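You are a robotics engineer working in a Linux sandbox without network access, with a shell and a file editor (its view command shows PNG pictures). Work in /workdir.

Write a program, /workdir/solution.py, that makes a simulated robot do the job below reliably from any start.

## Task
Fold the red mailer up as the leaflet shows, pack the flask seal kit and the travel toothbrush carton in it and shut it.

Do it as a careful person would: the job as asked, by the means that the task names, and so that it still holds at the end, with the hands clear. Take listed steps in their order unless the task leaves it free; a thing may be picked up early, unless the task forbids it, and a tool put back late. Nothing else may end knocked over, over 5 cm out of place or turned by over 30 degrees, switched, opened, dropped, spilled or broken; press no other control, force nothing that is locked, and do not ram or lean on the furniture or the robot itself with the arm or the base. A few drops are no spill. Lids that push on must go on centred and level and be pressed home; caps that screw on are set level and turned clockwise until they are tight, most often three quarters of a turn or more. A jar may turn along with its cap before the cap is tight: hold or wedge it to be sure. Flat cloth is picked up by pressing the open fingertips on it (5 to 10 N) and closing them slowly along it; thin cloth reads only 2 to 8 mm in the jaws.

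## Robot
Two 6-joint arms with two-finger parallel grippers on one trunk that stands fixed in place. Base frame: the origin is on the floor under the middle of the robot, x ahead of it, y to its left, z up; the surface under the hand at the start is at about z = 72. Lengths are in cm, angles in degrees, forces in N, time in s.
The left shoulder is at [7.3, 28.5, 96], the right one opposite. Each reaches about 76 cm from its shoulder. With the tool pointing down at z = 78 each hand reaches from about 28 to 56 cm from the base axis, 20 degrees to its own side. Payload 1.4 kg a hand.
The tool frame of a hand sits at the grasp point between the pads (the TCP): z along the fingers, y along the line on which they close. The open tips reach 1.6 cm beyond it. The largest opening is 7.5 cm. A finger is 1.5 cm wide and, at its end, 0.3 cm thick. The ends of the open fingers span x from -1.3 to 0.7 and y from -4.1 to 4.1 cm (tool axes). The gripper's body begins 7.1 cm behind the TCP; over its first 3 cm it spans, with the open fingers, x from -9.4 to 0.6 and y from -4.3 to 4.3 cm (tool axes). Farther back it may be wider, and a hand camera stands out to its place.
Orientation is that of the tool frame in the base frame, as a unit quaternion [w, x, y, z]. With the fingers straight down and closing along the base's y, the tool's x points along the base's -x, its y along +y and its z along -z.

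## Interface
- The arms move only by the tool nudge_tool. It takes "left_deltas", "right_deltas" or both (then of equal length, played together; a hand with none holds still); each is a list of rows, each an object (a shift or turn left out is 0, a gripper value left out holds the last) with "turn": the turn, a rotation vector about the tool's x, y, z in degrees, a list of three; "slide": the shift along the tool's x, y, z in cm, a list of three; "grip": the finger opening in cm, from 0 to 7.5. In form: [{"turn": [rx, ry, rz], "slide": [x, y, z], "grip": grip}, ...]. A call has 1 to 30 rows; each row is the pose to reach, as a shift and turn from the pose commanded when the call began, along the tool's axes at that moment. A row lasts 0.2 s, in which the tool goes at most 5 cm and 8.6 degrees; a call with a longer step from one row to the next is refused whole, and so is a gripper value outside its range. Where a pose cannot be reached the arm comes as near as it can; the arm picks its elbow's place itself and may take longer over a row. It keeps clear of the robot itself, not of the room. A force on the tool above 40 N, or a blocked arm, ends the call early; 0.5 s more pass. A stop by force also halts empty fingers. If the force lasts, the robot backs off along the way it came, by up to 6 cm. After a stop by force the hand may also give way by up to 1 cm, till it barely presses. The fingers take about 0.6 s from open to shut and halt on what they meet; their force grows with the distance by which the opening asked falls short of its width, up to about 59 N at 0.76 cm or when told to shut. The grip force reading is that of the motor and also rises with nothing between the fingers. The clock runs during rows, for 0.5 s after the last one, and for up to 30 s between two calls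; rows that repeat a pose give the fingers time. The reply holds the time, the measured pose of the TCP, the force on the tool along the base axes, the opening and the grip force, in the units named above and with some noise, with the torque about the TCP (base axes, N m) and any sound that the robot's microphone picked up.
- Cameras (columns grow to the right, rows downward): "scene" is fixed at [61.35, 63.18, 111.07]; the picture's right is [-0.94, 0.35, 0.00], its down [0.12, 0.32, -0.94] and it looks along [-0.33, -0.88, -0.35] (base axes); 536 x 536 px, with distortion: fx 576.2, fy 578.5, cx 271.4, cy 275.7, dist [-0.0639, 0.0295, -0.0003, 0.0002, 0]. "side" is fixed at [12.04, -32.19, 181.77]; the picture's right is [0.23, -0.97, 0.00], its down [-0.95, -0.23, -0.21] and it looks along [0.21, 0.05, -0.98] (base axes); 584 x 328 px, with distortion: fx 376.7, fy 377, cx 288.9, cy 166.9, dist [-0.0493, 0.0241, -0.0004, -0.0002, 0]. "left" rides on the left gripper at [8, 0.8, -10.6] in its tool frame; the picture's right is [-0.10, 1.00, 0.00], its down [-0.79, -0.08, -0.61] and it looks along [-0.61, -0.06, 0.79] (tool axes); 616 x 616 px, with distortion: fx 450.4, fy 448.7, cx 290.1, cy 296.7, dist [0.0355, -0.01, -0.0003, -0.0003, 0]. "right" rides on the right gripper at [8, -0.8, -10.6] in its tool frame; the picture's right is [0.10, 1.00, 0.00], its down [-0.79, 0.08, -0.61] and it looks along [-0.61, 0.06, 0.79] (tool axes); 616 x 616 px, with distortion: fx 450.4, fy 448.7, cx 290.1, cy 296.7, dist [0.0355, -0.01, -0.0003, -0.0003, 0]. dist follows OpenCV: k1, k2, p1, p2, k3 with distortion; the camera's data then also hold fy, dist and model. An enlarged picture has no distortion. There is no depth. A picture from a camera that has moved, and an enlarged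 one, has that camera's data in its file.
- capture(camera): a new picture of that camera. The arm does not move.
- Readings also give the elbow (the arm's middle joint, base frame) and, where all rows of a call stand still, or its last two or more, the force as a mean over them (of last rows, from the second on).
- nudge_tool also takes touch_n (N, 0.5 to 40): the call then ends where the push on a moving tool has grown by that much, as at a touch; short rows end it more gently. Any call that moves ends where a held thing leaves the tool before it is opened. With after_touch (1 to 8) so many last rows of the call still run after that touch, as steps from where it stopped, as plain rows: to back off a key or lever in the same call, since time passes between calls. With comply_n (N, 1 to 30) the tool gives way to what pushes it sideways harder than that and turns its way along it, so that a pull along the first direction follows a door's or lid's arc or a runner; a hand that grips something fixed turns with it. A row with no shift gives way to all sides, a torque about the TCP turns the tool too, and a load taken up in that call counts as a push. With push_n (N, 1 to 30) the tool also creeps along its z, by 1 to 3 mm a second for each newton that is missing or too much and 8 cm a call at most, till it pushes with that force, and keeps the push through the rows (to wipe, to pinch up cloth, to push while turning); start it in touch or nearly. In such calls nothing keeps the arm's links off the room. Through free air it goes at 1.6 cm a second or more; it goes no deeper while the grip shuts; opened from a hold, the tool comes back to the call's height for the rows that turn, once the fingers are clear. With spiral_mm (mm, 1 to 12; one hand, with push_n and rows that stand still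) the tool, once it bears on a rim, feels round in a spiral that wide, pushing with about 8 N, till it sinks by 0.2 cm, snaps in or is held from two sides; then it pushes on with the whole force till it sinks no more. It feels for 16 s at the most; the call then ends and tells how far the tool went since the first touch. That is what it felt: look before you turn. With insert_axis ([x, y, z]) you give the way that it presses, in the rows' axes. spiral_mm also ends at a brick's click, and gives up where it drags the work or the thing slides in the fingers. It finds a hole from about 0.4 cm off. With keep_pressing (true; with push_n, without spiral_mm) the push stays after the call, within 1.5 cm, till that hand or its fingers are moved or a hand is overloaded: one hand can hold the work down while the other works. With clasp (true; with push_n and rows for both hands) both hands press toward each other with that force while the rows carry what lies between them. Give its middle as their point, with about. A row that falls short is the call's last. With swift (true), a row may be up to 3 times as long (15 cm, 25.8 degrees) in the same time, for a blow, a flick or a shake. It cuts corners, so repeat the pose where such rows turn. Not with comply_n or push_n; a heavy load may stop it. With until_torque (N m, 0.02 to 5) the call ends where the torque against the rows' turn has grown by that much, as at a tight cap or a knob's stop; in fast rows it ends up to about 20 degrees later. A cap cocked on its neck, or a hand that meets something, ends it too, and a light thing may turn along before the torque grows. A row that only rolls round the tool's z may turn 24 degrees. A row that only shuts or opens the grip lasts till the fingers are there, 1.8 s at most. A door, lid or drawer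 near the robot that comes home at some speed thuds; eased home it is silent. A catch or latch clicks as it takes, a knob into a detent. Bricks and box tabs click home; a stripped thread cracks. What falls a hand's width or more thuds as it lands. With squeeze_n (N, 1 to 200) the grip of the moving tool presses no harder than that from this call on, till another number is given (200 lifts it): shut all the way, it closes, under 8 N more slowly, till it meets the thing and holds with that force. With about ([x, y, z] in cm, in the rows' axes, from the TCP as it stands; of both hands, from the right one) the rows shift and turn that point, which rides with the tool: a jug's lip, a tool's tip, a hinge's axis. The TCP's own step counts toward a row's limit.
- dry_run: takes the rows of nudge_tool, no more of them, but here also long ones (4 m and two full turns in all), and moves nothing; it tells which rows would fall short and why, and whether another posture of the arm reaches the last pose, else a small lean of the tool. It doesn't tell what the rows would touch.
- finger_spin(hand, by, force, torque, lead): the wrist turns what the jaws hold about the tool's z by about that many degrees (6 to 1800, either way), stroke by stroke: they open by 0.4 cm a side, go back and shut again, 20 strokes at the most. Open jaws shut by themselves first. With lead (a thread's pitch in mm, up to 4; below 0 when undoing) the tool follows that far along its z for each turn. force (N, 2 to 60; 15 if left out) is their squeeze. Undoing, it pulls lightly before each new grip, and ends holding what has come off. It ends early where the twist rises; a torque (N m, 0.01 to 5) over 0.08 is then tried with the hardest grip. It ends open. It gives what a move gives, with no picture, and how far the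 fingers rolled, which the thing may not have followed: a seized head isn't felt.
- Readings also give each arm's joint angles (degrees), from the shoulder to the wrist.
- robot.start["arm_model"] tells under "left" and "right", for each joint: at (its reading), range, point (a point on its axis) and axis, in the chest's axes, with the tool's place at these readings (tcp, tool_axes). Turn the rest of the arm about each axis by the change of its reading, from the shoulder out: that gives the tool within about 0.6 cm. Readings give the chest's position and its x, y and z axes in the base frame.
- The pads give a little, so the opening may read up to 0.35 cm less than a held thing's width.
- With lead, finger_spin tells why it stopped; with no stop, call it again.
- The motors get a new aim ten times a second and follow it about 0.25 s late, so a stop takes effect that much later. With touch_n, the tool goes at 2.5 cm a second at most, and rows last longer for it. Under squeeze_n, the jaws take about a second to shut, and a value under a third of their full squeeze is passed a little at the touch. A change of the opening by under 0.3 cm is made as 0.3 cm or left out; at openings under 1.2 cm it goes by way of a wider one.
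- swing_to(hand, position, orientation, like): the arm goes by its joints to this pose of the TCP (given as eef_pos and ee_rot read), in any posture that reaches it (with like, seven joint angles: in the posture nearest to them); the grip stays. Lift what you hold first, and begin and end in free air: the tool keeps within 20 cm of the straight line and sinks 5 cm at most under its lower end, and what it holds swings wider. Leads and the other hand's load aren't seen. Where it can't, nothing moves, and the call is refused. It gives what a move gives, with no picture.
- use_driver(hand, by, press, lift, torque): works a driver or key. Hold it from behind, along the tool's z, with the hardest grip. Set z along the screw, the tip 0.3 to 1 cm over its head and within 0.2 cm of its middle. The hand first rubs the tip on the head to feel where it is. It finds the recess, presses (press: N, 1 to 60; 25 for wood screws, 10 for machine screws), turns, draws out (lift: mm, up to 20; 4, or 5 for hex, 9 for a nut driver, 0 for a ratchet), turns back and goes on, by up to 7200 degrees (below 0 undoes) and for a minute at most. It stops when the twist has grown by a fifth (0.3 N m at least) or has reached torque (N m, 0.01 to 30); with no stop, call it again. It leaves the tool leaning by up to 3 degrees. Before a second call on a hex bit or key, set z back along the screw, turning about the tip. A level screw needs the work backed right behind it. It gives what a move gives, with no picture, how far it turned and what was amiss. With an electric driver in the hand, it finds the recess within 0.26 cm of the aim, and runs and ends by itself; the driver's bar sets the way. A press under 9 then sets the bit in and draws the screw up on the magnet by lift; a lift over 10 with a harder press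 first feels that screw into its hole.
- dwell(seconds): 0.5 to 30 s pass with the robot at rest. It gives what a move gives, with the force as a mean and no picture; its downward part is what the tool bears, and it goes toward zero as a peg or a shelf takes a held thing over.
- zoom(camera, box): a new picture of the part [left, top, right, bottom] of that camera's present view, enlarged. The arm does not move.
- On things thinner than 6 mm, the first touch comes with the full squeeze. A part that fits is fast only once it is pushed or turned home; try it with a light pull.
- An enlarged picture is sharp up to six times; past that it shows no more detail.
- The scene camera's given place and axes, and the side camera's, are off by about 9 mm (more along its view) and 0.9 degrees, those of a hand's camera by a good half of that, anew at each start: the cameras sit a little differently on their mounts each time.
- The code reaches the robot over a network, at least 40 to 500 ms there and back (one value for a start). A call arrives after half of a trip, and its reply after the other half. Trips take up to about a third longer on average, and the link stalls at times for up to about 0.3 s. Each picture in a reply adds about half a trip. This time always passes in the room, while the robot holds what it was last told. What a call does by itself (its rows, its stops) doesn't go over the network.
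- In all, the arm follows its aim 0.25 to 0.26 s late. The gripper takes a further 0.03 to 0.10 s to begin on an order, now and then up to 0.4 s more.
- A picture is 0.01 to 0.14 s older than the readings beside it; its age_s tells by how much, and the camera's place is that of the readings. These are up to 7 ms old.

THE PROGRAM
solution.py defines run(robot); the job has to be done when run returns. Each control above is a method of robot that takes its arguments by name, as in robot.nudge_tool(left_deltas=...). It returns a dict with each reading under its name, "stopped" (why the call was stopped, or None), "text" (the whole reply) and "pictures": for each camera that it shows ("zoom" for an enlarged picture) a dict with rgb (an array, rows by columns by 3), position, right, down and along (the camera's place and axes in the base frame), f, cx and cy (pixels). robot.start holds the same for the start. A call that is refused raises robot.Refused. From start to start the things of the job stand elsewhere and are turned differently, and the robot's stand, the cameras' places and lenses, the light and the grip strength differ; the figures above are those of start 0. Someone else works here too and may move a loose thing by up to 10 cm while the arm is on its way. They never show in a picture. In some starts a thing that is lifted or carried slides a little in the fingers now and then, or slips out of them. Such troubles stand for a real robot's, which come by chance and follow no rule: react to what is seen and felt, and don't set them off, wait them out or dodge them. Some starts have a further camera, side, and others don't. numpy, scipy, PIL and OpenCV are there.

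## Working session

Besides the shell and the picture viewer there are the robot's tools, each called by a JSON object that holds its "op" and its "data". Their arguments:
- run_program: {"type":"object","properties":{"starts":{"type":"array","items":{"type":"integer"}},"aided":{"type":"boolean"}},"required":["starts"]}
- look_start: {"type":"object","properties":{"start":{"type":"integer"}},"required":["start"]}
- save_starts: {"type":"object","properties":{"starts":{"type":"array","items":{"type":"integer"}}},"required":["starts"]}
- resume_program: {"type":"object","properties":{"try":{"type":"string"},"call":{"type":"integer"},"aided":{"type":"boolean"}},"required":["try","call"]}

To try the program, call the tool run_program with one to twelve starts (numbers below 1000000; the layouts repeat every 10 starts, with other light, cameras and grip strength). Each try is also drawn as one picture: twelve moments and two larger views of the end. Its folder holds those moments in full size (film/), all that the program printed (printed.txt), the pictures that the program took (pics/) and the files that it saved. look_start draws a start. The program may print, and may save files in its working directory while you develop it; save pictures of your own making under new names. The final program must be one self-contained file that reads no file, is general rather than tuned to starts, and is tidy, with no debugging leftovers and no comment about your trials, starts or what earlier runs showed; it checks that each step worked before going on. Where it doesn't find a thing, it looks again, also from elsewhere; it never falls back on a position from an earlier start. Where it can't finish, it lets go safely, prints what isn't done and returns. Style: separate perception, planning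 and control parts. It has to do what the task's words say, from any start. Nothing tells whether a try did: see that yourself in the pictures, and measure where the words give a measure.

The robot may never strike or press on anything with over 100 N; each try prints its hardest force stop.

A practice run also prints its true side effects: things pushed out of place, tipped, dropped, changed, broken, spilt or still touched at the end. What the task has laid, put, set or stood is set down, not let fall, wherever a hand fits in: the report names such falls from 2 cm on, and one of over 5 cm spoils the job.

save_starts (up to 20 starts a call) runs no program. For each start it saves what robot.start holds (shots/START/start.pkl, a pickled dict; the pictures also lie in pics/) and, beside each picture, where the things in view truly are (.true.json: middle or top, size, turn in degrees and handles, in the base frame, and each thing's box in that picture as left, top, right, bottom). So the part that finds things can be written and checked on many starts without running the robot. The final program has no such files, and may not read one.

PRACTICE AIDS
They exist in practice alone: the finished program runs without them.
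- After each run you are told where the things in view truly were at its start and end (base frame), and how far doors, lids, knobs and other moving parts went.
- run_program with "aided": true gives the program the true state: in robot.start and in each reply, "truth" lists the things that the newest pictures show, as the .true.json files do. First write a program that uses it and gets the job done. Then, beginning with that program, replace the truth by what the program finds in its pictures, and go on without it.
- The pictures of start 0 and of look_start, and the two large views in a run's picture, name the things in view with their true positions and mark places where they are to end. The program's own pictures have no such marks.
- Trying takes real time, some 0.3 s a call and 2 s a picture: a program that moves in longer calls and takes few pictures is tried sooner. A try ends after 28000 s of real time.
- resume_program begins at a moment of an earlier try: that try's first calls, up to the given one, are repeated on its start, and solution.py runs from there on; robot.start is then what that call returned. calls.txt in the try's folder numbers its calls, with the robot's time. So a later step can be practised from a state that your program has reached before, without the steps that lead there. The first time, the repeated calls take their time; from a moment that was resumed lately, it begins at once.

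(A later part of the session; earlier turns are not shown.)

```bash
cd /workdir; cat src/a_geom.py src/b_robot.py src/c_box.py
```

```text
"""Folds the red mailer as its leaflet shows, packs the two articles in it and shuts it.

The parts, in order: models of the robot and the mailer, perception, planning, control, and the job's steps.
"""
import copy
import itertools
import math
import re
from collections import namedtuple
from contextlib import suppress
from functools import partial

import cv2
import numpy as np
from scipy.optimize import least_squares
from scipy.spatial.transform import Rotation

TABLE_Z = 72.0
UP = np.array([0.0, 0.0, 1.0])


class Trouble(Exception):
    """A step that could not be done."""


# ===========================================================================
# Geometry (cm and degrees; poses are 4 x 4 matrices, single or stacked)
# ===========================================================================

def sind(deg):
    return np.sin(np.radians(deg))


def cosd(deg):
    return np.cos(np.radians(deg))


def bearing(x, y):
    return np.degrees(np.arctan2(y, x))


def wrap(deg):
    return (deg + 180.0) % 360.0 - 180.0


def unit(v):
    v = np.asarray(v, float)
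    return v / np.linalg.norm(v, axis=-1, keepdims=True)


def rot(axis, deg):
    x, y, z = unit(axis)
    K = np.array([[0, -z, y], [z, 0, -x], [-y, x, 0]])
    a = np.radians(np.asarray(deg, float))[..., None, None]
    return np.eye(3) + np.sin(a) * K + (1 - np.cos(a)) * (K @ K)


def rotvec(R):
    return Rotation.from_matrix(R).as_rotvec(degrees=True)


def from_rotvec(v):
    return Rotation.from_rotvec(np.array(v, float), degrees=True).as_matrix()


def pose(R=np.eye(3), p=(0, 0, 0)):
    R, p = np.asarray(R, float), np.asarray(p, float)
    T = np.zeros(np.broadcast_shapes(R.shape[:-2], p.shape[:-1]) + (4, 4))
    T[..., :3, :3], T[..., :3, 3], T[..., 3, 3] = R, p, 1
    return T


def inv(T):
    R = T[..., :3, :3].swapaxes(-1, -2)
    return pose(R, -(R @ T[..., :3, 3:])[..., 0])


def apply(T, P):
    P = np.asarray(P, float)
    if P.ndim == 1:
        return T[..., :3, :3] @ P + T[..., :3, 3]
    return P @ T[..., :3, :3].swapaxes(-1, -2) + T[..., None, :3, 3]


def turn_about(point, axis, deg):
    R = rot(axis, deg)
    point = np.asarray(point, float)
    return pose(R, point - R @ point)


def shifted(T, d):
    return pose(T[..., :3, :3], T[..., :3, 3] + np.asarray(d, float))


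def on_table(x, y, yaw):
    return pose(rot(UP, yaw), (x, y, TABLE_Z))


def blend(A, B, s, point=(0, 0, 0)):
    """The pose part of the way from A to B, with the given point of it moving in a straight line."""
    R = A[:3, :3] @ from_rotvec(s * rotvec(A[:3, :3].T @ B[:3, :3]))
    return pose(R, (1 - s) * apply(A, point) + s * apply(B, point) - R @ np.asarray(point, float))


def gap(A, B):
    """Distance and angle between two poses."""
    return (float(np.linalg.norm(A[:3, 3] - B[:3, 3])),
            float(np.linalg.norm(rotvec(A[:3, :3].T @ B[:3, :3]))))


def nearest_rotation(M):
    u, _, vt = np.linalg.svd(np.asarray(M, float))
    return u @ vt


def hand(lean_x, lean_y, camera):
    """Tool axes: fingers down with the camera toward a bearing, then the wrist leant toward +x and +y."""
    return from_rotvec((-lean_y, lean_x, 0)) @ rot(UP, camera) @ np.diag([1.0, -1.0, -1.0])


def placed(R, point, target):
    """The pose with axes R that has its own `point` at `target`."""
    return pose(R, np.asarray(target, float) - R @ np.asarray(point, float))


# ===========================================================================
# The robot: kinematics, the errors of its readings, and its bulk
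# ===========================================================================

TIP = np.array([-0.2, 0.0, 1.6])
FULL_OPEN = 7.5
JOINT_STIFFNESS = np.array([80.0, 80.0, 80.0, 13.0, 12.0, 13.0])
JOINT_STICTION = np.array([0.17, 0.42, 0.28, 0.25, 0.28, 0.22])


class Kinematics:
    """One arm: shoulder yaw, three pitches, wrist yaw and roll, from the robot's own description."""

    def __init__(self, model, chest):
        keep = [0, 1, 3, 4, 5, 6]
        self.at = np.array(model['at'], float)[keep]
        self.range = np.array(model['range'], float)[keep]
        self.point = np.array(model['point'], float)[keep] + chest
        self.axis = unit(np.array(model['axis'], float)[keep])
        self.tool = pose(nearest_rotation(np.transpose(model['tool_axes'])), np.add(model['tcp'], chest))
        T, p, axes = self.chain([0, 0, 90, 0, 90, 0])
        centre = np.array([p[4, 0], p[0, 1], p[5, 2]])
        self.sense = np.sign(axes[0, 2])
        self.wrist = apply(inv(T), centre) * (1, 0, 1)
        self.shoulder = (p[1, 0] - p[0, 0], p[1, 2])
        self.links = (p[2, 2] - p[1, 2], np.linalg.norm(p[3] - p[2]), centre[0] - p[3, 0])
        self.crook = bearing(p[3, 0] - p[2, 0], p[3, 2] - p[2, 2])

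    def chain(self, q):
        """Tool pose, and each joint's point and axis, at the joint angles q."""
        q = np.asarray(q, float)
        T = pose(p=np.zeros(q.shape[:-1] + (3,)))
        points, axes = [], []
        for i in range(6):
            points.append(apply(T, self.point[i]))
            axes.append(T[..., :3, :3] @ self.axis[i])
            T = T @ turn_about(self.point[i], self.axis[i], q[..., i] - self.at[i])
        return T @ self.tool, np.stack(points, -2), np.stack(axes, -2)

    def solve(self, T):
        """Joint angles for a tool pose; beyond the arm's length the elbow comes out of its range."""
        upper, fore, last = self.links
        d = apply(T, self.wrist) - self.point[0]
        yaw = bearing(d[..., 0], d[..., 1])
        R = rot(UP, -yaw) @ T[..., :3, :3]
        x, z = R[..., 0], R[..., 2]
        pitch = bearing(z[..., 0], -z[..., 2])
        out = np.hypot(d[..., 0], d[..., 1]) - self.shoulder[0] - last * cosd(pitch)
        up = d[..., 2] + self.point[0, 2] - self.shoulder[1] + last * sind(pitch)
        c = (out ** 2 + up ** 2 - upper ** 2 - fore ** 2) / (2 * upper * fore)
        bend = np.degrees(np.arccos(np.clip(c, -1, 1)))
        shoulder = 90 - bearing(out, up) - bearing(upper + fore * cosd(bend), fore * sind(bend))
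        elbow = bend + self.crook - 100 * np.maximum(c - 1, 0)
        x0 = np.stack([-sind(pitch), 0 * pitch, -cosd(pitch)], -1)
        roll = bearing((x * x0).sum(-1), (x * np.cross(z, x0)).sum(-1))
        swing = np.degrees(np.arcsin(np.clip(-z[..., 1], -1, 1)))
        return np.stack([self.sense * yaw, shoulder, elbow, wrap(pitch - shoulder - elbow + 90),
                         90 + self.sense * swing, self.sense * roll], -1)

    def margin(self, q):
        """Degrees left to the nearest end of a joint; a nearly straight elbow counts as one."""
        low = np.maximum(self.range[:, 0], (-180, -180, self.crook + 12, -180, 12, -180))
        high = np.minimum(self.range[:, 1], (180, 180, 180, 180, 168, 180))
        return np.minimum(q - low, high - q).min(-1)

    def gravity(self, q):
        """Rough torque of the arm's own weight on each joint (N m)."""
        T, points, axes = self.chain(q)
        torque = np.zeros(np.shape(q))
        for mass, centre, joint in ((1.5, points[..., 1:3, :].mean(-2), 1), (1.0, points[..., 2:4, :].mean(-2), 2),
                                    (0.4, points[..., 4, :], 3), (1.0, apply(T, (-4.3, 0, -10)), 5)):
            moment = (np.cross(centre[..., None, :] - points, -0.0981 * mass * UP) * axes).sum(-1)
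            torque[..., :joint + 1] += moment[..., :joint + 1]
        return torque


class Errors:
    """How an arm truly lies against its readings: joint offsets, sag, its base and its camera's mount."""

    SPREAD = np.array([1.0, 1.0, 1.0, 3.5, 2.0, 2.0] + [0.35, 0.35, 0.7] + [0.5] * 3
                      + [0.01, 0.1, 0.1, 0.3, 0.3, 0.3] + [0.8] * 3 + [1.5, 0.4, 0.4])

    def __init__(self, kin, values=None):
        self.kin = kin
        self.values = np.zeros(24) if values is None else np.asarray(values, float)
        v = self.values
        self.offset, self.sag = v[:6], v[12:18]
        self.mount = pose(from_rotvec(v[9:12]), v[6:9])
        R = from_rotvec(v[18:21])
        self.base = pose(R, v[21:24] + kin.point[0] - R @ kin.point[0])

    def true_joints(self, q):
        return q + self.offset + self.sag * self.kin.gravity(q)

    def true_pose(self, q):
        return self.base @ self.kin.chain(self.true_joints(q))[0]

    def readings(self, T):
        """The joint readings at which the tool truly has the pose T."""
        q = self.kin.solve(inv(self.base) @ T)
        return q - self.offset - self.sag * self.kin.gravity(q - self.offset)


def _finger_balls():
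    """Balls [x, y, z, radius] that fill a finger whose pad lies in the plane y = 0."""
    balls = []
    for z, back, thick in ((1.38, -0.9, 0.3), (0.9, -1.3, 0.4), (0.3, -1.8, 0.55), (-0.4, -2.3, 0.75),
                           (-1.3, -3.0, 1.05), (-2.4, -4.0, 1.5), (-3.7, -5.7, 2.1), (-5.6, -9.4, 2.7)):
        r = max(thick / 2, 0.2)
        count = max(2, math.ceil((0.55 - back - 2 * r) / (1.8 * r)) + 1)
        balls += [(x, thick / 2, z, r) for x in np.linspace(back + r, 0.55 - r, count)]
    return np.array(balls)


def _palm_balls():
    balls = [(x, y, -8.5, 1.5) for x in (-8.0, -5.6, -3.2, -0.8) for y in (-2.9, -1.0, 1.0, 2.9)]
    balls += [(-4.3, 0, z, 3.1) for z in (-11.5, -14.0, -16.5, -19.0)]
    balls += [(x, 0.15 * x, -11.5, 1.0) for x in (0.0, 1.6, 3.2, 4.8, 6.4)]
    return np.array(balls + [(8.6, 1.3, -11.2, 1.9)])


FINGER_BALLS, PALM_BALLS = _finger_balls(), _palm_balls()
FINGERS = 2 * len(FINGER_BALLS)
NO_LOAD = np.tile((-4.3, 0.0, -12.0), (5, 1))
ARM_RADII = [4.2, 4.5, 5.5, 5.2, 4.6, 4.2, 4.0, 3.8, 3.8, 3.2, 3.2, 3.0]
BALL_RADII = np.r_[FINGER_BALLS[:, 3], FINGER_BALLS[:, 3], PALM_BALLS[:, 3], [1.5] * len(NO_LOAD), ARM_RADII]
BALL_DEPTH = np.r_[FINGER_BALLS[:, 2], FINGER_BALLS[:, 2], np.full(len(BALL_RADII) - FINGERS, -10.0)]


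def finger_centres(opening):
    finger = FINGER_BALLS[:, :3] + np.multiply.outer(opening, (0, 0.5, 0))[..., None, :]
    return np.concatenate([finger, finger * (1, -1, 1)], -2)


def resting(R, opening, point, target):
    """The pose with axes R that has `point` over the target and its lowest fingertip at the target's height."""
    T = placed(R, point, target)
    lowest = (apply(T, finger_centres(opening))[:, 2] - BALL_RADII[:FINGERS]).min()
    return shifted(T, (target[2] - lowest) * UP)


def camera_pose(picture):
    return pose(nearest_rotation(np.column_stack([picture[axis] for axis in ('right', 'down', 'along')])),
                picture['position'])


class Arm:
    """What is known of one arm: where it is, and what it was last told."""

    def __init__(self, name, start):
        self.name = name
        self.side = 1 if name == 'left' else -1
        self.kin = Kinematics(start['arm_model'][name], np.array(start['chest position'], float))
        self.errors = Errors(self.kin)
        self.load = NO_LOAD
        self.read(start)
        self.forget_aim()
        self.mount = inv(self.raw) @ camera_pose(start['pictures'][name])

    def read(self, reply):
        w, x, y, z = reply[self.name + '_ee_rot']
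        self.raw = pose(Rotation.from_quat((x, y, z, w)).as_matrix(), reply[self.name + '_eef_pos'])
        self.q = self.kin.solve(self.raw)
        self.pose = self.errors.true_pose(self.q)
        self.opening = reply[self.name + '_grip_width']

    def forget_aim(self):
        self.sent, self.aim = self.raw, self.pose
        self.push, self.point, self.grip = np.zeros(3), TIP, self.opening
        self.wanted, self.lead = self.q, np.zeros(6)

    def recalibrate(self, errors):
        self.errors = errors
        self.pose, self.aim = errors.true_pose(self.q), errors.true_pose(self.wanted)

    def miss(self):
        """How far the working point is from where it should be."""
        return np.linalg.norm(apply(self.aim, self.point) - apply(self.pose, self.point))

    def camera(self, T):
        return T @ self.mount @ self.errors.mount

    def margin(self, T):
        return self.kin.margin(self.errors.readings(T))

    def own_gap(self, T):
        """The gap between the hand's camera and the upper arm."""
        _, points, _ = self.kin.chain(self.kin.solve(T))
        upper = np.linspace(points[..., 1, :], points[..., 2, :], 6)
        return np.linalg.norm(upper - self.camera(T)[..., :3, 3], axis=-1).min(0) - 9.0

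    def order(self, T, push):
        """The next pose to ask for, so that the soft, sticky arm gets to the true pose T and exerts `push`."""
        q = self.errors.readings(T)
        self.lead = np.clip(self.lead + 2.5 * (q - self.wanted), -JOINT_STICTION, JOINT_STICTION)
        self.wanted = q
        _, points, axes = self.kin.chain(q + self.errors.offset)
        torque = np.cross(axes, apply(T, self.point) - points) @ push / 100
        q = q + self.lead + np.degrees(torque / JOINT_STIFFNESS)
        return self.kin.chain(np.clip(q, self.kin.range[:, 0] + 1, self.kin.range[:, 1] - 1))[0]

    def balls(self, T, opening):
        """Centres of the balls that fill the fingers, hand, load and arm (radii: BALL_RADII)."""
        _, points, _ = self.kin.chain(self.kin.solve(T))
        shoulder, elbow, pitch = (points[..., joint, :] for joint in (1, 2, 3))
        centre = apply(T, self.kin.wrist)
        out = unit(points[..., 4, :] - centre)
        arm = [shoulder + s * (elbow - shoulder) for s in (0.6, 0.8)]
        arm += [elbow + s * (pitch - elbow) for s in np.linspace(0, 1, 7)]
        arm += [centre + 5 * out, centre + 8 * out, (pitch + centre + 7 * out) / 2]
        fingers = apply(T, finger_centres(np.broadcast_to(opening, T.shape[:-2])))
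        palm = apply(T, np.concatenate([PALM_BALLS[:, :3] * (1, self.side, 1), self.load]))
        return np.concatenate([fingers, palm, np.stack(arm, -2)], -2)


# ===========================================================================
# The mailer: u runs to its right, v to its back, w up; origin under the base's middle
# ===========================================================================

CARD = 0.26


def _mirror(points):
    return [(-u, v) for u, v in reversed(points)]


def _panels():
    """name: (parent, point on the crease, crease axis, outline on the flat blank); the base tips on its rear edge."""
    notch = [(1.08 * math.cos(a), -11.45 + 1.08 * math.sin(a)) for a in np.linspace(math.pi, 0, 7)]
    corner = [(6.07 + 2.2 * math.cos(a), 25.0 + 2.2 * math.sin(a)) for a in np.linspace(0, math.pi / 2, 5)]
    panels = {
        'base': (None, (0, 5.15), (-1, 0), [(-9.84, -5.15), (9.84, -5.15), (9.84, 5.15), (-9.84, 5.15)]),
        'front': ('base', (0, -5.15), (-1, 0),
                  [(-9.55, -11.45)] + notch + [(9.55, -11.45), (9.55, -5.15), (-9.55, -5.15)]),
        'back': ('base', (0, 5.15), (1, 0), [(-9.55, 5.15), (9.55, 5.15), (9.55, 11.5), (-9.55, 11.5)]),
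        'lid': ('back', (0, 11.5), (1, 0), [(-8.75, 11.5), (8.75, 11.5), (8.75, 21.35), (-8.75, 21.35)]),
        'flap': ('lid', (0, 21.3), (1, 0), [(-8.27, 21.3), (8.27, 21.3)] + corner + _mirror(corner)),
    }
    ear = [(9.5, 5.5), (13.8, 5.5), (14.25, 5.95), (14.25, 9.66), (11.8, 11.11), (9.5, 11.28)]
    sided = {
        'front_ear': ('front', 9.5, [(u, -v) for u, v in reversed(ear)]),
        'back_ear': ('back', 9.5, ear),
        'outer': ('base', 9.84, [(9.84, -5.31), (16.17, -5.31), (16.17, 5.31), (9.84, 5.31)]),
        'top': ('outer', 16.13, [(16.13, -4.88), (16.8, -4.86), (16.8, 4.86), (16.13, 4.88)]),
        'inner': ('top', 16.8, [(16.8, -4.86), (22.97, -4.56), (22.97, 4.56), (16.8, 4.86)]),
        'wing': ('lid', 8.69, [(8.69, 11.8), (9.63, 11.9), (10.47, 12.23), (11.36, 12.79), (12.45, 13.79),
                               (13.24, 14.72), (14.12, 16.05), (14.12, 18.85), (8.69, 20.9)]),
    }
    for side, s in (('R', 1), ('L', -1)):
        for name, (parent, u, outline) in sided.items():
            parent = parent + side if parent in sided else parent
            panels[name + side] = (parent, (s * u, 0), (0, -s), outline if s > 0 else _mirror(outline))
    return panels


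PANELS = _panels()
OUTLINE = np.array([(u, v, 0) for panel in PANELS.values() for u, v in panel[3]])


def _carried(crease):
    """The panels that move with a crease."""
    return [crease] + [name for child in PANELS if PANELS[child][0] == crease for name in _carried(child)]


CARRIED = {name: _carried(name) for name in PANELS}


def panel_frames(angles):
    """Each panel's map from the flat blank into the box's frame."""
    frames = {}
    for name, (parent, point, axis, _) in PANELS.items():
        frames[name] = frames.get(parent, np.eye(4)) @ turn_about((*point, CARD / 2), (*axis, 0), angles[name])
    return frames


def _hull(outline):
    """Outward edge normals and offsets of an outline's convex hull."""
    corners = cv2.convexHull(np.array(outline, np.float32))[:, 0].astype(float)
    normals = unit((np.roll(corners, -1, 0) - corners)[:, ::-1] * (1, -1))
    normals *= np.sign(((corners - corners.mean(0)) * normals).sum(1))[:, None]
    return normals, (normals * corners).sum(1)


HULLS = {name: _hull(panel[3]) for name, panel in PANELS.items()}


class Mailer:
    """Where the mailer lies and how far each crease is bent."""

    def __init__(self, x, y, yaw, angles=None):
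        self.x, self.y, self.yaw = float(x), float(y), float(wrap(yaw))
        self.angles = dict(dict.fromkeys(PANELS, 0.0), **(angles or {}))
        self.pose = on_table(x, y, yaw)

    def bent(self, **angles):
        return Mailer(self.x, self.y, self.yaw, dict(self.angles, **angles))

    def at(self, x, y, yaw):
        return Mailer(x, y, yaw, self.angles)

    def frames(self):
        return {name: self.pose @ F for name, F in panel_frames(self.angles).items()}

    def gaps(self, points):
        """Distance of the points from each panel."""
        result = {}
        for name, F in self.frames().items():
            P = apply(inv(F), points)
            normals, offsets = HULLS[name]
            beside = np.maximum((P[..., :2] @ normals.T - offsets).max(-1), 0)
            result[name] = np.hypot(beside, np.maximum(np.abs(P[..., 2] - CARD / 2) - CARD / 2, 0))
        return result


Article = namedtuple('Article', 'name hue size')
Item = namedtuple('Item', 'pose size')
KIT = Article('flask seal kit', 'green', (7.5, 5.2, 1.8))
CARTON = Article('travel toothbrush carton', 'purple', (12.5, 3.2, 1.8))
```

```bash
cd /workdir; cat src/e_plan.py src/f_rig.py
```

```text
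# ===========================================================================
# Planning: what the arms must keep clear of, and ways through it
# ===========================================================================

Step = namedtuple('Step', 'pose grip push', defaults=(None, None))


def box_gap(points, item):
    """Distance of points from a box."""
    return np.linalg.norm(np.maximum(np.abs(apply(inv(item.pose), points)) - np.multiply(item.size, 0.5), 0), axis=-1)


# The robot's own stand, and the far right part of the table, where the leaflet leans on its easel.
KEEP_OUT = {'stand': Item(pose(p=(0, 0, 75)), (34.4, 108, 30)),
            'mast': Item(pose(p=(-4, 0, 110)), (20, 30, 60)),
            'leaflet': Item(on_table(65, -12, -17) @ pose(rot((0, 1, 0), 26)) @ pose(p=(20, -40, 16)), (40, 80, 32))}


class Room:
    """The mailer and the articles on the table as last seen, and the articles that are packed, lowest first."""

    def __init__(self):
        self.mailer = None
        self.items = {}
        self.packed = []
        self.table_x = 32.0

    def floor(self, article):
        """The height in the mailer on which the article lies, or is to lie."""
        return CARD + sum(other.size[2] for other in itertools.takewhile(lambda a: a != article, self.packed))

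    def without(self, article):
        room = copy.copy(self)
        room.items = {other: item for other, item in self.items.items() if other != article}
        return room

    def gaps(self, points):
        """Distance of the points from each thing."""
        result = {'table': points[..., 2] - TABLE_Z}
        result.update({name: box_gap(points, item) for name, item in {**KEEP_OUT, **self.items}.items()})
        if self.mailer is not None:
            result.update(self.mailer.gaps(points))
        return result

    def clearance(self, arm, T, opening, other=None, skip=()):
        """The least gap between the arm and anything else, at each of the stacked poses T."""
        centres = arm.balls(T, opening)
        least = (np.min([g for name, g in self.gaps(centres).items() if name not in skip], 0) - BALL_RADII).min(-1)
        if other is not None:
            least = np.minimum(least, arms_gap(centres, other.balls(other.pose, other.opening)) - ARMS_APART)
        return np.minimum(least, arm.own_gap(T))


ARMS_APART = 1.0


def gap_to_leaflet(arm, T):
    return (box_gap(arm.balls(T, 0.0), KEEP_OUT['leaflet']) - BALL_RADII).min(-1)


def arms_gap(centres, others):
    a, b = centres[..., COARSE, :], others[..., COARSE, :]
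    d = np.linalg.norm(a[..., :, None, :] - b[..., None, :, :], axis=-1)
    return (d - BALL_RADII[COARSE, None] - BALL_RADII[COARSE]).min((-1, -2))


COARSE = np.flatnonzero((BALL_RADII > 0.5) | (BALL_DEPTH > 1))
JOINT_REACH = np.array([0.8, 0.8, 0.7, 0.5, 0.4, 0.2])


def plan_transit(room, arm, other, goal, opening, berth=2.0):
    """Poses that lead the arm to the goal through free air, found by two trees that grow in joint space."""
    kin = arm.kin
    ends = [kin.solve(arm.aim), kin.solve(goal)]
    end_poses = kin.chain(ends)[0]
    skip = ['leaflet'] if gap_to_leaflet(arm, end_poses).min() < berth else []
    end_gaps = room.clearance(arm, end_poses, opening, other, skip)
    least_margin = min(3.0, arm.margin(end_poses).min() - 0.5)

    def length(a, b):
        return np.abs(a - b) @ JOINT_REACH

    def line(a, b, step):
        return np.linspace(a, b, int(length(a, b) / step) + 2)[1:]

    def free(a, b):
        q = line(a, b, 2.0)
        T = kin.chain(q)[0]
        need = np.min([np.minimum(berth, g - 0.25 + 0.08 * length(q, e)) for g, e in zip(end_gaps, ends)], 0)
        return arm.margin(T).min() >= least_margin and (room.clearance(arm, T, opening, other, skip) >= need).all()

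    def search():
        rng = np.random.default_rng(0)
        trees = [[[ends[0]]], [[ends[1]]]]
        for k in range(600):
            mine, theirs = trees[k % 2], trees[1 - k % 2]
            if k < 8:
                target = kin.solve(shifted(end_poses[k % 2], (6, 12, 20, 28)[k // 2] * unit((-(k // 4) / 2, 0, 1))))
            else:
                target = ends[0] + rng.uniform(-0.1, 1.1, 6) * (ends[1] - ends[0]) + rng.normal(0, 22, 6)
            branch = min(mine, key=lambda path: length(path[-1], target))
            target = branch[-1] + (target - branch[-1]) * min(1, 40 / (length(branch[-1], target) + 1e-6))
            if not free(branch[-1], target):
                continue
            mine.append(branch + [target])
            for far in sorted(theirs, key=lambda path: length(path[-1], target))[:3]:
                if free(target, far[-1]):
                    return (mine[-1] + far[::-1])[::1 - 2 * (k % 2)]
        raise Trouble('no free way for the %s arm' % arm.name)

    path = ends if free(*ends) else search()
    i = 0
    while i < len(path) - 2:
        j = next(j for j in range(len(path) - 1, i, -1) if j == i + 1 or free(path[i], path[j]))
        path, i = path[:i + 1] + path[j:], i + 1
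    return list(kin.chain(np.concatenate([line(a, b, 5.0) for a, b in zip(path, path[1:])]))[0][:-1]) + [goal]


# ===========================================================================
# Control
# ===========================================================================

def within_a_row(last, T):
    """T, or as much of the way to it as one row may go."""
    distance, angle = gap(last, T)
    return blend(last, T, 1 / max(1, distance / 4.8, angle / 8.3))


class Rig:
    """Plays true poses on the two soft arms."""

    ROW_TIME = 0.2

    def __init__(self, robot, room):
        self.robot, self.room = robot, room
        self.left, self.right = Arm('left', robot.start), Arm('right', robot.start)
        self.arms = (self.left, self.right)
        self.adrift = set(self.arms)
        self.clicks = 0

    def other(self, arm):
        return self.left if arm is self.right else self.right

    def on_side(self, side):
        return self.right if side > 0 else self.left

    def call(self, control, **arguments):
        try:
            reply = getattr(self.robot, control)(**arguments)
        except self.robot.Refused as refusal:
            raise Trouble('%s was refused: %s' % (control, refusal))
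        if 'left_eef_pos' in reply:
            for arm in self.arms:
                arm.read(reply)
        self.clicks += 'click' in str(reply.get('heard'))
        return reply

    def wait(self, seconds):
        self.call('dwell', seconds=seconds)

    def picture(self, camera):
        return Picture(self.call('capture', camera=camera)['pictures'][camera], self.arms, camera)

    def _rows(self, paths, speed, turn):
        """The steps of each arm, cut into rows that the arms play together."""
        rows = {arm: [Step(arm.aim, None, arm.push)] for arm in paths}
        for steps in zip(*paths.values()):
            legs, count = {}, 1
            for arm, step in zip(paths, steps):
                last = rows[arm][-1]
                step = step if isinstance(step, Step) else Step(step)
                step = step._replace(push=last.push if step.push is None else np.asarray(step.push, float))
                distance, angle = gap(last.pose, step.pose)
                count = max(count, distance / speed / self.ROW_TIME, angle / turn / self.ROW_TIME,
                            np.linalg.norm(step.push - last.push) / 2.5)
                legs[arm] = last, step
            count = math.ceil(count - 1e-6)
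            for arm, (last, step) in legs.items():
                rows[arm] += [Step(blend(last.pose, step.pose, s, arm.point), step.grip,
                                   last.push + s * (step.push - last.push)) for s in np.arange(1, count + 1) / count]
        return {arm: steps[1:] for arm, steps in rows.items()}

    def _send(self, rows, options):
        """One call; returns why it was stopped, if it was."""
        arguments, orders = dict(options), {}
        for arm, steps in rows.items():
            deltas = arguments[arm.name + '_deltas'] = []
            order = arm.sent
            for step in steps:
                order = within_a_row(order, arm.order(step.pose, step.push))
                orders[arm], D = (step, order), inv(arm.sent) @ order
                deltas.append({'slide': D[:3, 3].tolist(), 'turn': rotvec(D[:3, :3]).tolist()})
                if step.grip is not None:
                    deltas[-1]['grip'] = arm.grip = float(np.clip(step.grip, 0, FULL_OPEN))
        reply = self.call('nudge_tool', **arguments)
        for arm, (step, order) in orders.items():
            arm.sent, arm.aim, arm.push = order, step.pose, step.push
        if 'out of reach' in reply['text'] and not reply['stopped']:
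            for arm in rows:
                arm.forget_aim()
                self._anchor(arm)
            raise Trouble('an arm has fallen short of its way')
        return reply['stopped']

    def play(self, paths, speed=12.0, turn=30.0, hold=0, slips=2, **options):
        """Lead one or both arms through their steps; card may slip in the fingers, any other stop is trouble.

        A stop makes the robot forget what both arms were told.
        """
        rows = {arm: steps + steps[-1:] * hold for arm, steps in self._rows(paths, speed, turn).items()}
        for first in range(0, len(rows[next(iter(rows))]), 30):
            stop = self._send({arm: steps[first:first + 30] for arm, steps in rows.items()}, options)
            if not stop:
                continue
            waiting = {arm: [Step(arm.aim, None, arm.push)] for arm in self.arms if arm not in rows}
            for arm in self.arms:
                arm.forget_aim()
                self.adrift.add(arm)
            row = re.search(r'row (\d+).*left the tool', stop)
            if not (row and slips):
                raise Trouble('the move ended early: %s' % stop)
            if waiting:
                self.play(waiting, slips=0)
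            rest = {arm: steps[first + int(row.group(1)) - 1:] for arm, steps in rows.items()}
            return self.play(rest, speed, turn, 1, slips - 1, **options)

    def move(self, arm, *steps, **options):
        self.play({arm: steps}, **options)

    def relax(self, arm):
        """Stop pushing. This has to come before the fingers open, or the hand would fly on."""
        self.move(arm, Step(arm.aim, None, (0, 0, 0)), hold=2)

    def pinch(self, arm, squeeze):
        """Shut the fingers with that force, until they have come to rest."""
        self.move(arm, Step(arm.aim, 0.0), hold=4, squeeze_n=squeeze)
        for _ in range(6):
            before = arm.opening
            self.wait(0.5)
            if before - arm.opening < 0.05:
                break

    def release(self, arm, opening):
        self.relax(arm)
        self.move(arm, Step(arm.aim, opening), hold=2, squeeze_n=200)

    def settle(self, arm, T, tolerance=0.1, tries=3):
        """Bring the working point to its place in T; returns how far the aim had to lead it."""
        lead = np.zeros(3)
        self.move(arm, T, hold=1)
        for _ in range(tries):
            miss = apply(T, arm.point) - apply(arm.pose, arm.point)
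            if np.linalg.norm(miss) < tolerance:
                break
            lead += 0.8 * miss
            self.move(arm, shifted(T, lead), hold=1)
        return lead

    def track(self, arm, steps, lead=(0, 0, 0), limit=2.5, tolerance=0.3, **options):
        """Go through the steps one by one, leading the aim by what the working point has been falling short."""
        lead = np.array(lead, float)
        for step in steps:
            for _ in range(3):
                self.move(arm, step._replace(pose=shifted(step.pose, lead)), hold=1, **options)
                miss = apply(step.pose, arm.point) - apply(arm.pose, arm.point)
                lead += 0.7 * miss
                lead *= limit / max(limit, np.linalg.norm(lead))
                if np.linalg.norm(miss) < tolerance:
                    break
        return lead

    def _anchor(self, arm):
        """Tell the arm an absolute pose, so that what it was last told is known again."""
        order = arm.order(arm.aim, arm.push)
        x, y, z, w = Rotation.from_matrix(order[:3, :3]).as_quat()
        self.call('swing_to', hand=arm.name, position=order[:3, 3].tolist(), orientation=[w, x, y, z],
                  like=np.insert(arm.q, 2, 0).tolist())
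        arm.sent = order
        self.adrift.discard(arm)

    def go(self, arm, goal, grip=None, speed=18.0, hold=0):
        """Take the hand to a pose through free air; the fingers shut at the outset, and open once there is room."""
        if arm.margin(goal) < 0:
            raise Trouble('a pose is out of the %s arm\'s reach' % arm.name)
        if grip is not None and grip < arm.opening - 0.3:
            way = [arm.aim] + plan_transit(self.room, arm, self.other(arm), goal, grip)
        else:
            way = plan_transit(self.room, arm, self.other(arm), goal, arm.opening)
        grips = [grip] * len(way)
        if grip is not None and grip > arm.opening + 0.3:
            tight = np.flatnonzero(self.room.clearance(arm, np.array([arm.aim] + way), grip)[:-1] < 1)
            wait = tight[-1] + 1 if len(tight) else 0
            way, grips, hold = way + [goal], ([None] * wait + grips + [grip])[:len(way) + 1], max(hold, 2)
        self.move(arm, *[Step(T, g, (0, 0, 0)) for T, g in zip(way, grips)], speed=speed, turn=36.0, hold=hold)
        if arm in self.adrift:
            self._anchor(arm)

    def park(self, arm):
        """Take a hand out of the other's way."""
        goal = placed(hand(0, 0, 180), TIP, (32, arm.side * 40, 90))
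        if gap(arm.aim, goal)[0] > 1:
            self.go(arm, goal)
```

```bash
cd /workdir; cat src/g_moves.py
```

```text
GAZE = np.array([-0.36, 0.0, 0.933])


def gazing(arm, R, target, distance):
    """Poses with axes R from which the camera has the target in the clear part of its picture, above the fingers."""
    return placed(R, arm.mount[:3, 3] + distance * GAZE, target)


def plan_view(room, arm, other, target, distance, source):
    """An easy pose from which the hand's camera sees the target, from about the direction `source`."""
    R = np.array([hand(x, y, camera) for x in range(-60, 31, 15) for y in range(-60, 61, 15)
                  for camera in range(0, 360, 30)])
    T = np.concatenate([gazing(arm, R, target, distance * k) for k in (1.0, 0.85)])
    off = np.degrees(np.arccos(np.clip(-(T[:, :3, :3] @ GAZE) @ unit(source), -1, 1)))
    travel = np.abs(arm.kin.solve(T) - arm.q) @ JOINT_REACH
    cost = off + 0.04 * travel + 2 * np.maximum(18 - arm.margin(T), 0) + np.repeat((0, 8), len(R))
    T = T[np.argsort(cost)[:300]]
    gaps = room.clearance(arm, T, FULL_OPEN, other)
    if room.mailer is not None:
        nearness = np.min(list(room.mailer.gaps(arm.camera(T)[:, :3, 3]).values()), 0)
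        gaps = np.minimum(gaps, nearness / 3)
    for berth in (5, 3):
        usable = (arm.margin(T) > 6) & (gaps > berth)
        if usable.any():
            return T[usable][0]
    raise Trouble('the %s hand finds no place to look from' % arm.name)


def plan_sightings(room, arm, other, count, seed):
    """Poses that show the flat blank to the hand's camera, and that between them tell the most about the arm."""
    rng, box = np.random.default_rng(seed), room.mailer
    rim = np.concatenate([RIMS[name][0] for name in PANELS])[::4]
    rim = apply(box.pose, rim[(np.abs(rim[:, 0]) > 10.5) | (np.abs(rim[:, 1] - 5.3) > 16.5)])
    T = np.array([gazing(arm, hand(rng.uniform(-50, 15), arm.side * rng.uniform(-15, 58), rng.uniform(0, 360)),
                         apply(box.pose, (rng.uniform(-12, 12), rng.uniform(-8, 18), 0)), rng.uniform(23, 36))
                  for _ in range(1500)])
    seen = apply(inv(arm.camera(T)), rim)
    across, down = np.moveaxis(seen[..., :2] / np.maximum(seen[..., 2:], 1), -1, 0)
    clear = (np.abs(across) < 0.55) & (down > -0.58) & (down < np.where(np.abs(across) < 0.2, 0.3, -0.15))
    T = T[(clear.mean(1) > 0.25) & (arm.margin(T) > 10)]
    T = T[room.clearance(arm, T, FULL_OPEN, other) > 5.5]
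    if len(T) < count:
        raise Trouble('the %s hand cannot get a view of the blank' % arm.name)

    q = arm.kin.solve(T)
    cameras = [e.true_pose(q) @ arm.mount @ e.mount
               for e in (Errors(arm.kin, v) for v in np.vstack([0 * Errors.SPREAD, 0.1 * np.diag(Errors.SPREAD)]))]
    J = np.stack([np.hstack([(C - cameras[0])[:, :3, 3] / 0.006, rotvec((C @ inv(cameras[0]))[:, :3, :3]) / 0.012])
                  for C in cameras[1:]], -1)
    gains, known, chosen = J.swapaxes(1, 2) @ J, np.eye(J.shape[-1]), []
    for _ in range(count):
        worth = np.linalg.slogdet(known + gains)[1]
        worth[chosen] = 0
        chosen.append(int(worth.argmax()))
        known += gains[chosen[-1]]
    tour, last = [], arm.q
    while chosen:
        tour.append(min(chosen, key=lambda i: np.abs(q[i] - last) @ JOINT_REACH))
        chosen.remove(tour[-1])
        last = q[tour[-1]]
    return T[tour]


class Flank:
    """The mailer's frame for work on its right (+1) or left (-1) side: u runs outward on that side."""

    def __init__(self, box, side):
        self.pose, self.side = box.pose, side
        self.letter = 'R' if side > 0 else 'L'
        self.side_wall = [name + self.letter for name in ('outer', 'top', 'inner')]

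    def vector(self, u, v, w):
        return self.pose[:3, :3] @ (self.side * u, v, w)

    def point(self, u, v, w):
        return self.pose[:3, 3] + self.vector(u, v, w)

    def axes(self, lean_u, lean_v, camera):
        return self.pose[:3, :3] @ hand(self.side * lean_u, lean_v, 90 + self.side * (camera - 90))

    def tip(self, posture, place, point=TIP):
        return placed(self.axes(*posture), point, self.point(*place))

    def rest(self, posture, place, opening=0.0, point=TIP):
        return resting(self.axes(*posture), opening, point, self.point(*place))


def pad_point(R, opening, outward):
    """The end of the pad of the finger that lies toward `outward`."""
    return TIP + (0, np.sign(R[:, 1] @ outward) * opening / 2, 0)


def easy_axes(arm, point):
    """Fingers down, the camera toward the arm's shoulder, and the wrist leant that way as far as the reach needs."""
    back = arm.kin.point[0, :2] - point[:2]
    lean = np.interp(np.linalg.norm(back), (45, 64, 70), (0, 32, 42)) * unit(back)
    return hand(*lean, bearing(*back))


Nook = namedtuple('Nook', 'place outward')


def _nook_pairs():
    """Inner corners of the blank's outline that face each other, so that two fingertips can hold it between them."""
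    pairs = []
    for s in (1, -1):
        front = Nook(np.array([-14.85 * s, -5.9, 0]), unit((-s, -1, 0)))
        back = Nook(np.array([14.85 * s, 5.9, 0]), unit((s, 1, 0)))
        flap = Nook(np.array([8.9 * s, 21.45, 0]), unit((s, 0.75, 0)))
        notch = Nook(np.array([0, -11.05, 0]), unit((0, -1, 0)))
        for pair in ((front, back), (front, flap), (notch, flap)):
            pairs += [pair, pair[::-1]]
    return pairs


NOOK_PAIRS = _nook_pairs()


def clear_of(nook, box, T, out, up):
    """The pose T in a nook, drawn out of it and raised."""
    return shifted(T, out * box.pose[:3, :3] @ nook.outward + up * UP)


def plan_drag(room, arms, goal):
    """Two fingertips in nooks of the flat blank take it toward the goal, as far as they can in one stroke.

    Returns the blank's poses and, for each arm, its nook and its poses.
    """
    box = room.mailer
    shift, turn = np.subtract(goal[:2], (box.x, box.y)), wrap(goal[2] - box.yaw)
    count = int(max(np.linalg.norm(shift) / 1.5, abs(turn) / 4)) + 2
    way = [box.at(*((box.x, box.y) + min(1.0, 1.8 * s) * shift), box.yaw + s * turn)
           for s in np.linspace(0, 1, count)]
    options = []
    for nooks in NOOK_PAIRS:
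        strokes, ease = {}, np.full(count, 25.0)
        for arm, nook in zip(arms, nooks):
            points = np.array([apply(b.pose, nook.place) for b in way])
            poses = np.array([resting(easy_axes(arm, p), 0.0, TIP, p) for p in points])
            clear = np.array([clear_of(nook, b, T, 1.6, 4) for b, T in zip(way, poses)])
            strokes[arm] = nook, poses
            ease = np.min([ease, arm.margin(poses), arm.margin(clear) + 4, 8 + 2 * gap_to_leaflet(arm, poses),
                           8 * (points[:, 0] - room.table_x)], 0)
        ease = np.minimum(ease, 0.75 * arms_gap(*[arm.balls(strokes[arm][1], 0.0) for arm in arms]))
        for least in (8, 4.5):
            reached = count if ease.min() > least else int((ease > least).argmin())
            if reached > 1:
                options.append((least, reached, ease[:reached].min(),
                                {arm: (nook, poses[:reached]) for arm, (nook, poses) in strokes.items()}))
    if not options:
        raise Trouble('the blank lies where the two hands cannot take hold of it')
    _, reached, _, strokes = max(options, key=lambda option: option[:3])
    return way[:reached], strokes


def item_grasps(item):
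    """Tool poses, in the item's frame, that take it across its width."""
    return [resting(hand(lean, tilt, camera), item.size[1], TIP, (0, 0, 0.35 - item.size[2] / 2))
            for camera in (0, 180) for lean in (0, -15, 15, -30, 30) for tilt in (0, -8, 8)]


def is_aside(item, box):
    """Whether an item lies clear of all the folding."""
    ends = apply(item.pose, np.outer((-0.5, 0.5), item.size * (1, 0, 0)))
    return (np.abs(ends[:, 1]).min() - item.size[1] / 2 > 38
            and np.linalg.norm(ends[:, :2] - (box.x, box.y), axis=1).min() - item.size[1] / 2 > 28)


def parking_places(room, item):
    """Free places for an item at its end of the table; `room` is without that item."""
    side = 1 if item.pose[1, 3] > room.mailer.y else -1
    places = [Item(shifted(on_table(x, side * y, yaw), item.size[2] / 2 * UP), item.size)
              for y in (42, 45, 49) for x in (42, 49, 36) for yaw in (0, 180)]
    return [place.pose for place in places
            if is_aside(place, room.mailer) and place.pose[0, 3] - item.size[0] / 2 > room.table_x
            and all(gap(place.pose, other.pose)[0] > 12 for other in room.items.values())]


def plan_carry(room, arms, item, goals):
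    """The arm, grasp and goal with which an item is moved most easily; `room` is without that item."""
    options = []
    for arm, grasp in itertools.product(arms, item_grasps(item)):
        T = np.array([item.pose] + goals) @ grasp
        ease = np.minimum(arm.margin(T), arm.margin(shifted(T, 5 * UP))).clip(max=25)
        ease = np.minimum(ease, 30 * room.clearance(arm, T, item.size[1] + 1.2, skip=['table']))
        upright = 0.1 * np.degrees(np.arccos(-grasp[2, 2]))
        options += [(min(ease[0], e) - upright - 0.3 * i, arm, grasp, goals[i]) for i, e in enumerate(ease[1:])]
    if not options:
        raise Trouble('there is no free place for an article')
    return max(options, key=lambda option: option[0])[1:]


class Crease:
    """A point on a crease that lies on the table, and the way in which its panel sticks out from there."""

    def __init__(self, flank, place, out, camera, tilt=0.0):
        self.origin, self.out = flank.point(*place, CARD / 2), flank.vector(*out, 0)
        self._axes = lambda lean: flank.axes(*(lean * np.array(out) + tilt * np.abs(out[::-1])), camera)

    def radial(self, angle):
        return cosd(angle) * self.out + sind(angle) * UP

    def point(self, angle, radius, behind=0.0):
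        return self.origin + radius * self.radial(angle) - behind * self.radial(angle + 90)

    def polar(self, point):
        d = point - self.origin
        return bearing(d @ self.out, d[2]), np.hypot(d @ self.out, d[2])

    def tip(self, lean, out, up):
        return placed(self._axes(lean), TIP, self.origin + out * self.out + (up - CARD / 2) * UP)

    def rest(self, lean, out, up, opening=0.0):
        """Like tip, but `up` is the height of the lowest fingertip and `out` that of the outer finger's pad."""
        R = self._axes(lean)
        return resting(R, opening, self.pad(opening), self.origin + out * self.out + (up - CARD / 2) * UP)

    def pad(self, opening):
        return TIP + (0, np.sign(self._axes(0)[:, 1] @ self.out) * opening / 2, 0)

    def behind(self, lean, angle, radius, offset=0.5):
        """The shut fingers' tip against the outside of the panel."""
        return placed(self._axes(lean), TIP, self.point(angle, radius, offset))


def against(box, panel, spot, R, opening=0.0, point=TIP):
    """The pose with axes R that has `point` over a spot of a panel and that finger just touching its outside."""
    F = box.frames()[panel]
    T = placed(R, point, apply(F, (*spot, 0)))
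    P, radii = apply(inv(F) @ T, finger_centres(opening)), BALL_RADII[:FINGERS]
    normals, offsets = HULLS[panel]
    beside = np.maximum((P[:, :2] @ normals.T - offsets).max(1), 0)
    over = (beside < radii) & (finger_centres(opening)[:, 1] * point[1] >= 0)
    return shifted(T, -(P[over, 2] + np.sqrt(radii[over] ** 2 - beside[over] ** 2)).max() * F[:3, 2])


def pushing(box, panel, spot, R, force=0.0, off=0.0, opening=0.0, point=TIP):
    """The step in which a fingertip pushes on the outside of a panel, or stands `off` from it."""
    normal = box.frames()[panel][:3, 2]
    return Step(shifted(against(box, panel, spot, R, opening, point), -off * normal), opening, force * normal)


def between(x, table):
    """The row of a table {x: values} at x."""
    return [np.interp(x, list(table), column) for column in np.transpose(list(table.values()))]


def face_grasp(box, panel, spot, lean, camera):
    """The pose, in the mailer's frame, that takes a panel by its faces from beyond its far edge."""
    F = panel_frames(box.angles)[panel]
    R = F[:3, :3] @ rot((1, 0, 0), -90 * np.sign(spot[1])) @ hand(lean, 0, camera)
    return placed(R, TIP, apply(F, (*spot, CARD / 2)))


def wall_grasp(room, u, lean, camera):
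    """A grasp of the front wall; the inner finger stays above what is packed."""
    return face_grasp(room.mailer, 'front', (u, -9.7 if room.packed else -8.85), lean, camera)


def astride(box, R, opening, u):
    """The pose with axes R that has one fingertip on the lid and the other on the tuck flap."""
    frames, across = box.frames(), box.pose[:3, 0]
    tips = finger_centres(opening)[BALL_DEPTH[:FINGERS] > 1] @ R.T
    ahead = (tips - tips.mean(0)) @ R[:, 1] * (R[:, 1] @ box.pose[:3, 1]) < 0
    faces = [(frames['flap'], tips[ahead]), (frames['lid'], tips[~ahead])]
    offsets = [F[:3, 2] @ F[:3, 3] - (finger @ F[:3, 2]).max() - 0.17 for F, finger in faces]
    offsets.append(u + across @ (box.pose[:3, 3] - R @ TIP))
    return pose(R, np.linalg.solve([F[:3, 2] for F, _ in faces] + [across], offsets))


def plan_turn(room, arms, goal):
    """One hand on the front wall takes the mailer toward the goal, as far as it can.

    Returns the arm, its grasp in the mailer's frame, and the mailer's poses.
    """
    box, end = room.mailer, on_table(*goal)
    count = int(max(gap(box.pose, end)[0] / 2.5, gap(box.pose, end)[1] / 8)) + 2
    poses = np.array([blend(box.pose, end, s) for s in np.linspace(0, 1, count)])
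    options = []
    for arm, u, lean, camera in itertools.product(arms, (-6, -3.5, 3.5, 6), (-30, -15, 0, 15, 30), (0, 180)):
        grasp = wall_grasp(room, u, lean, camera)
        ease = arm.margin(poses @ grasp).clip(max=25)
        if ease[:2].min() < 6:
            continue
        centres = arm.balls(poses @ grasp, 3.0)
        own = box.gaps(apply(box.pose @ inv(poses), centres))
        gaps = [g for name, g in own.items() if not name.startswith('front')]
        gaps += [g for name, g in room.gaps(centres).items() if name not in own]
        ease = np.minimum(ease, 12 * (np.min(gaps, 0) - BALL_RADII).min(-1))
        reached = count if ease.min() > 6 else int((ease > 6).argmin())
        if reached > 1:
            options.append((reached, ease[:reached].min() - 0.1 * abs(lean) - 0.3 * abs(u), arm, grasp))
    if not options:
        raise Trouble('the mailer stands where no hand can take hold of it')
    reached, _, arm, grasp = max(options, key=lambda option: option[:2])
    return arm, grasp, poses[:reached]
```

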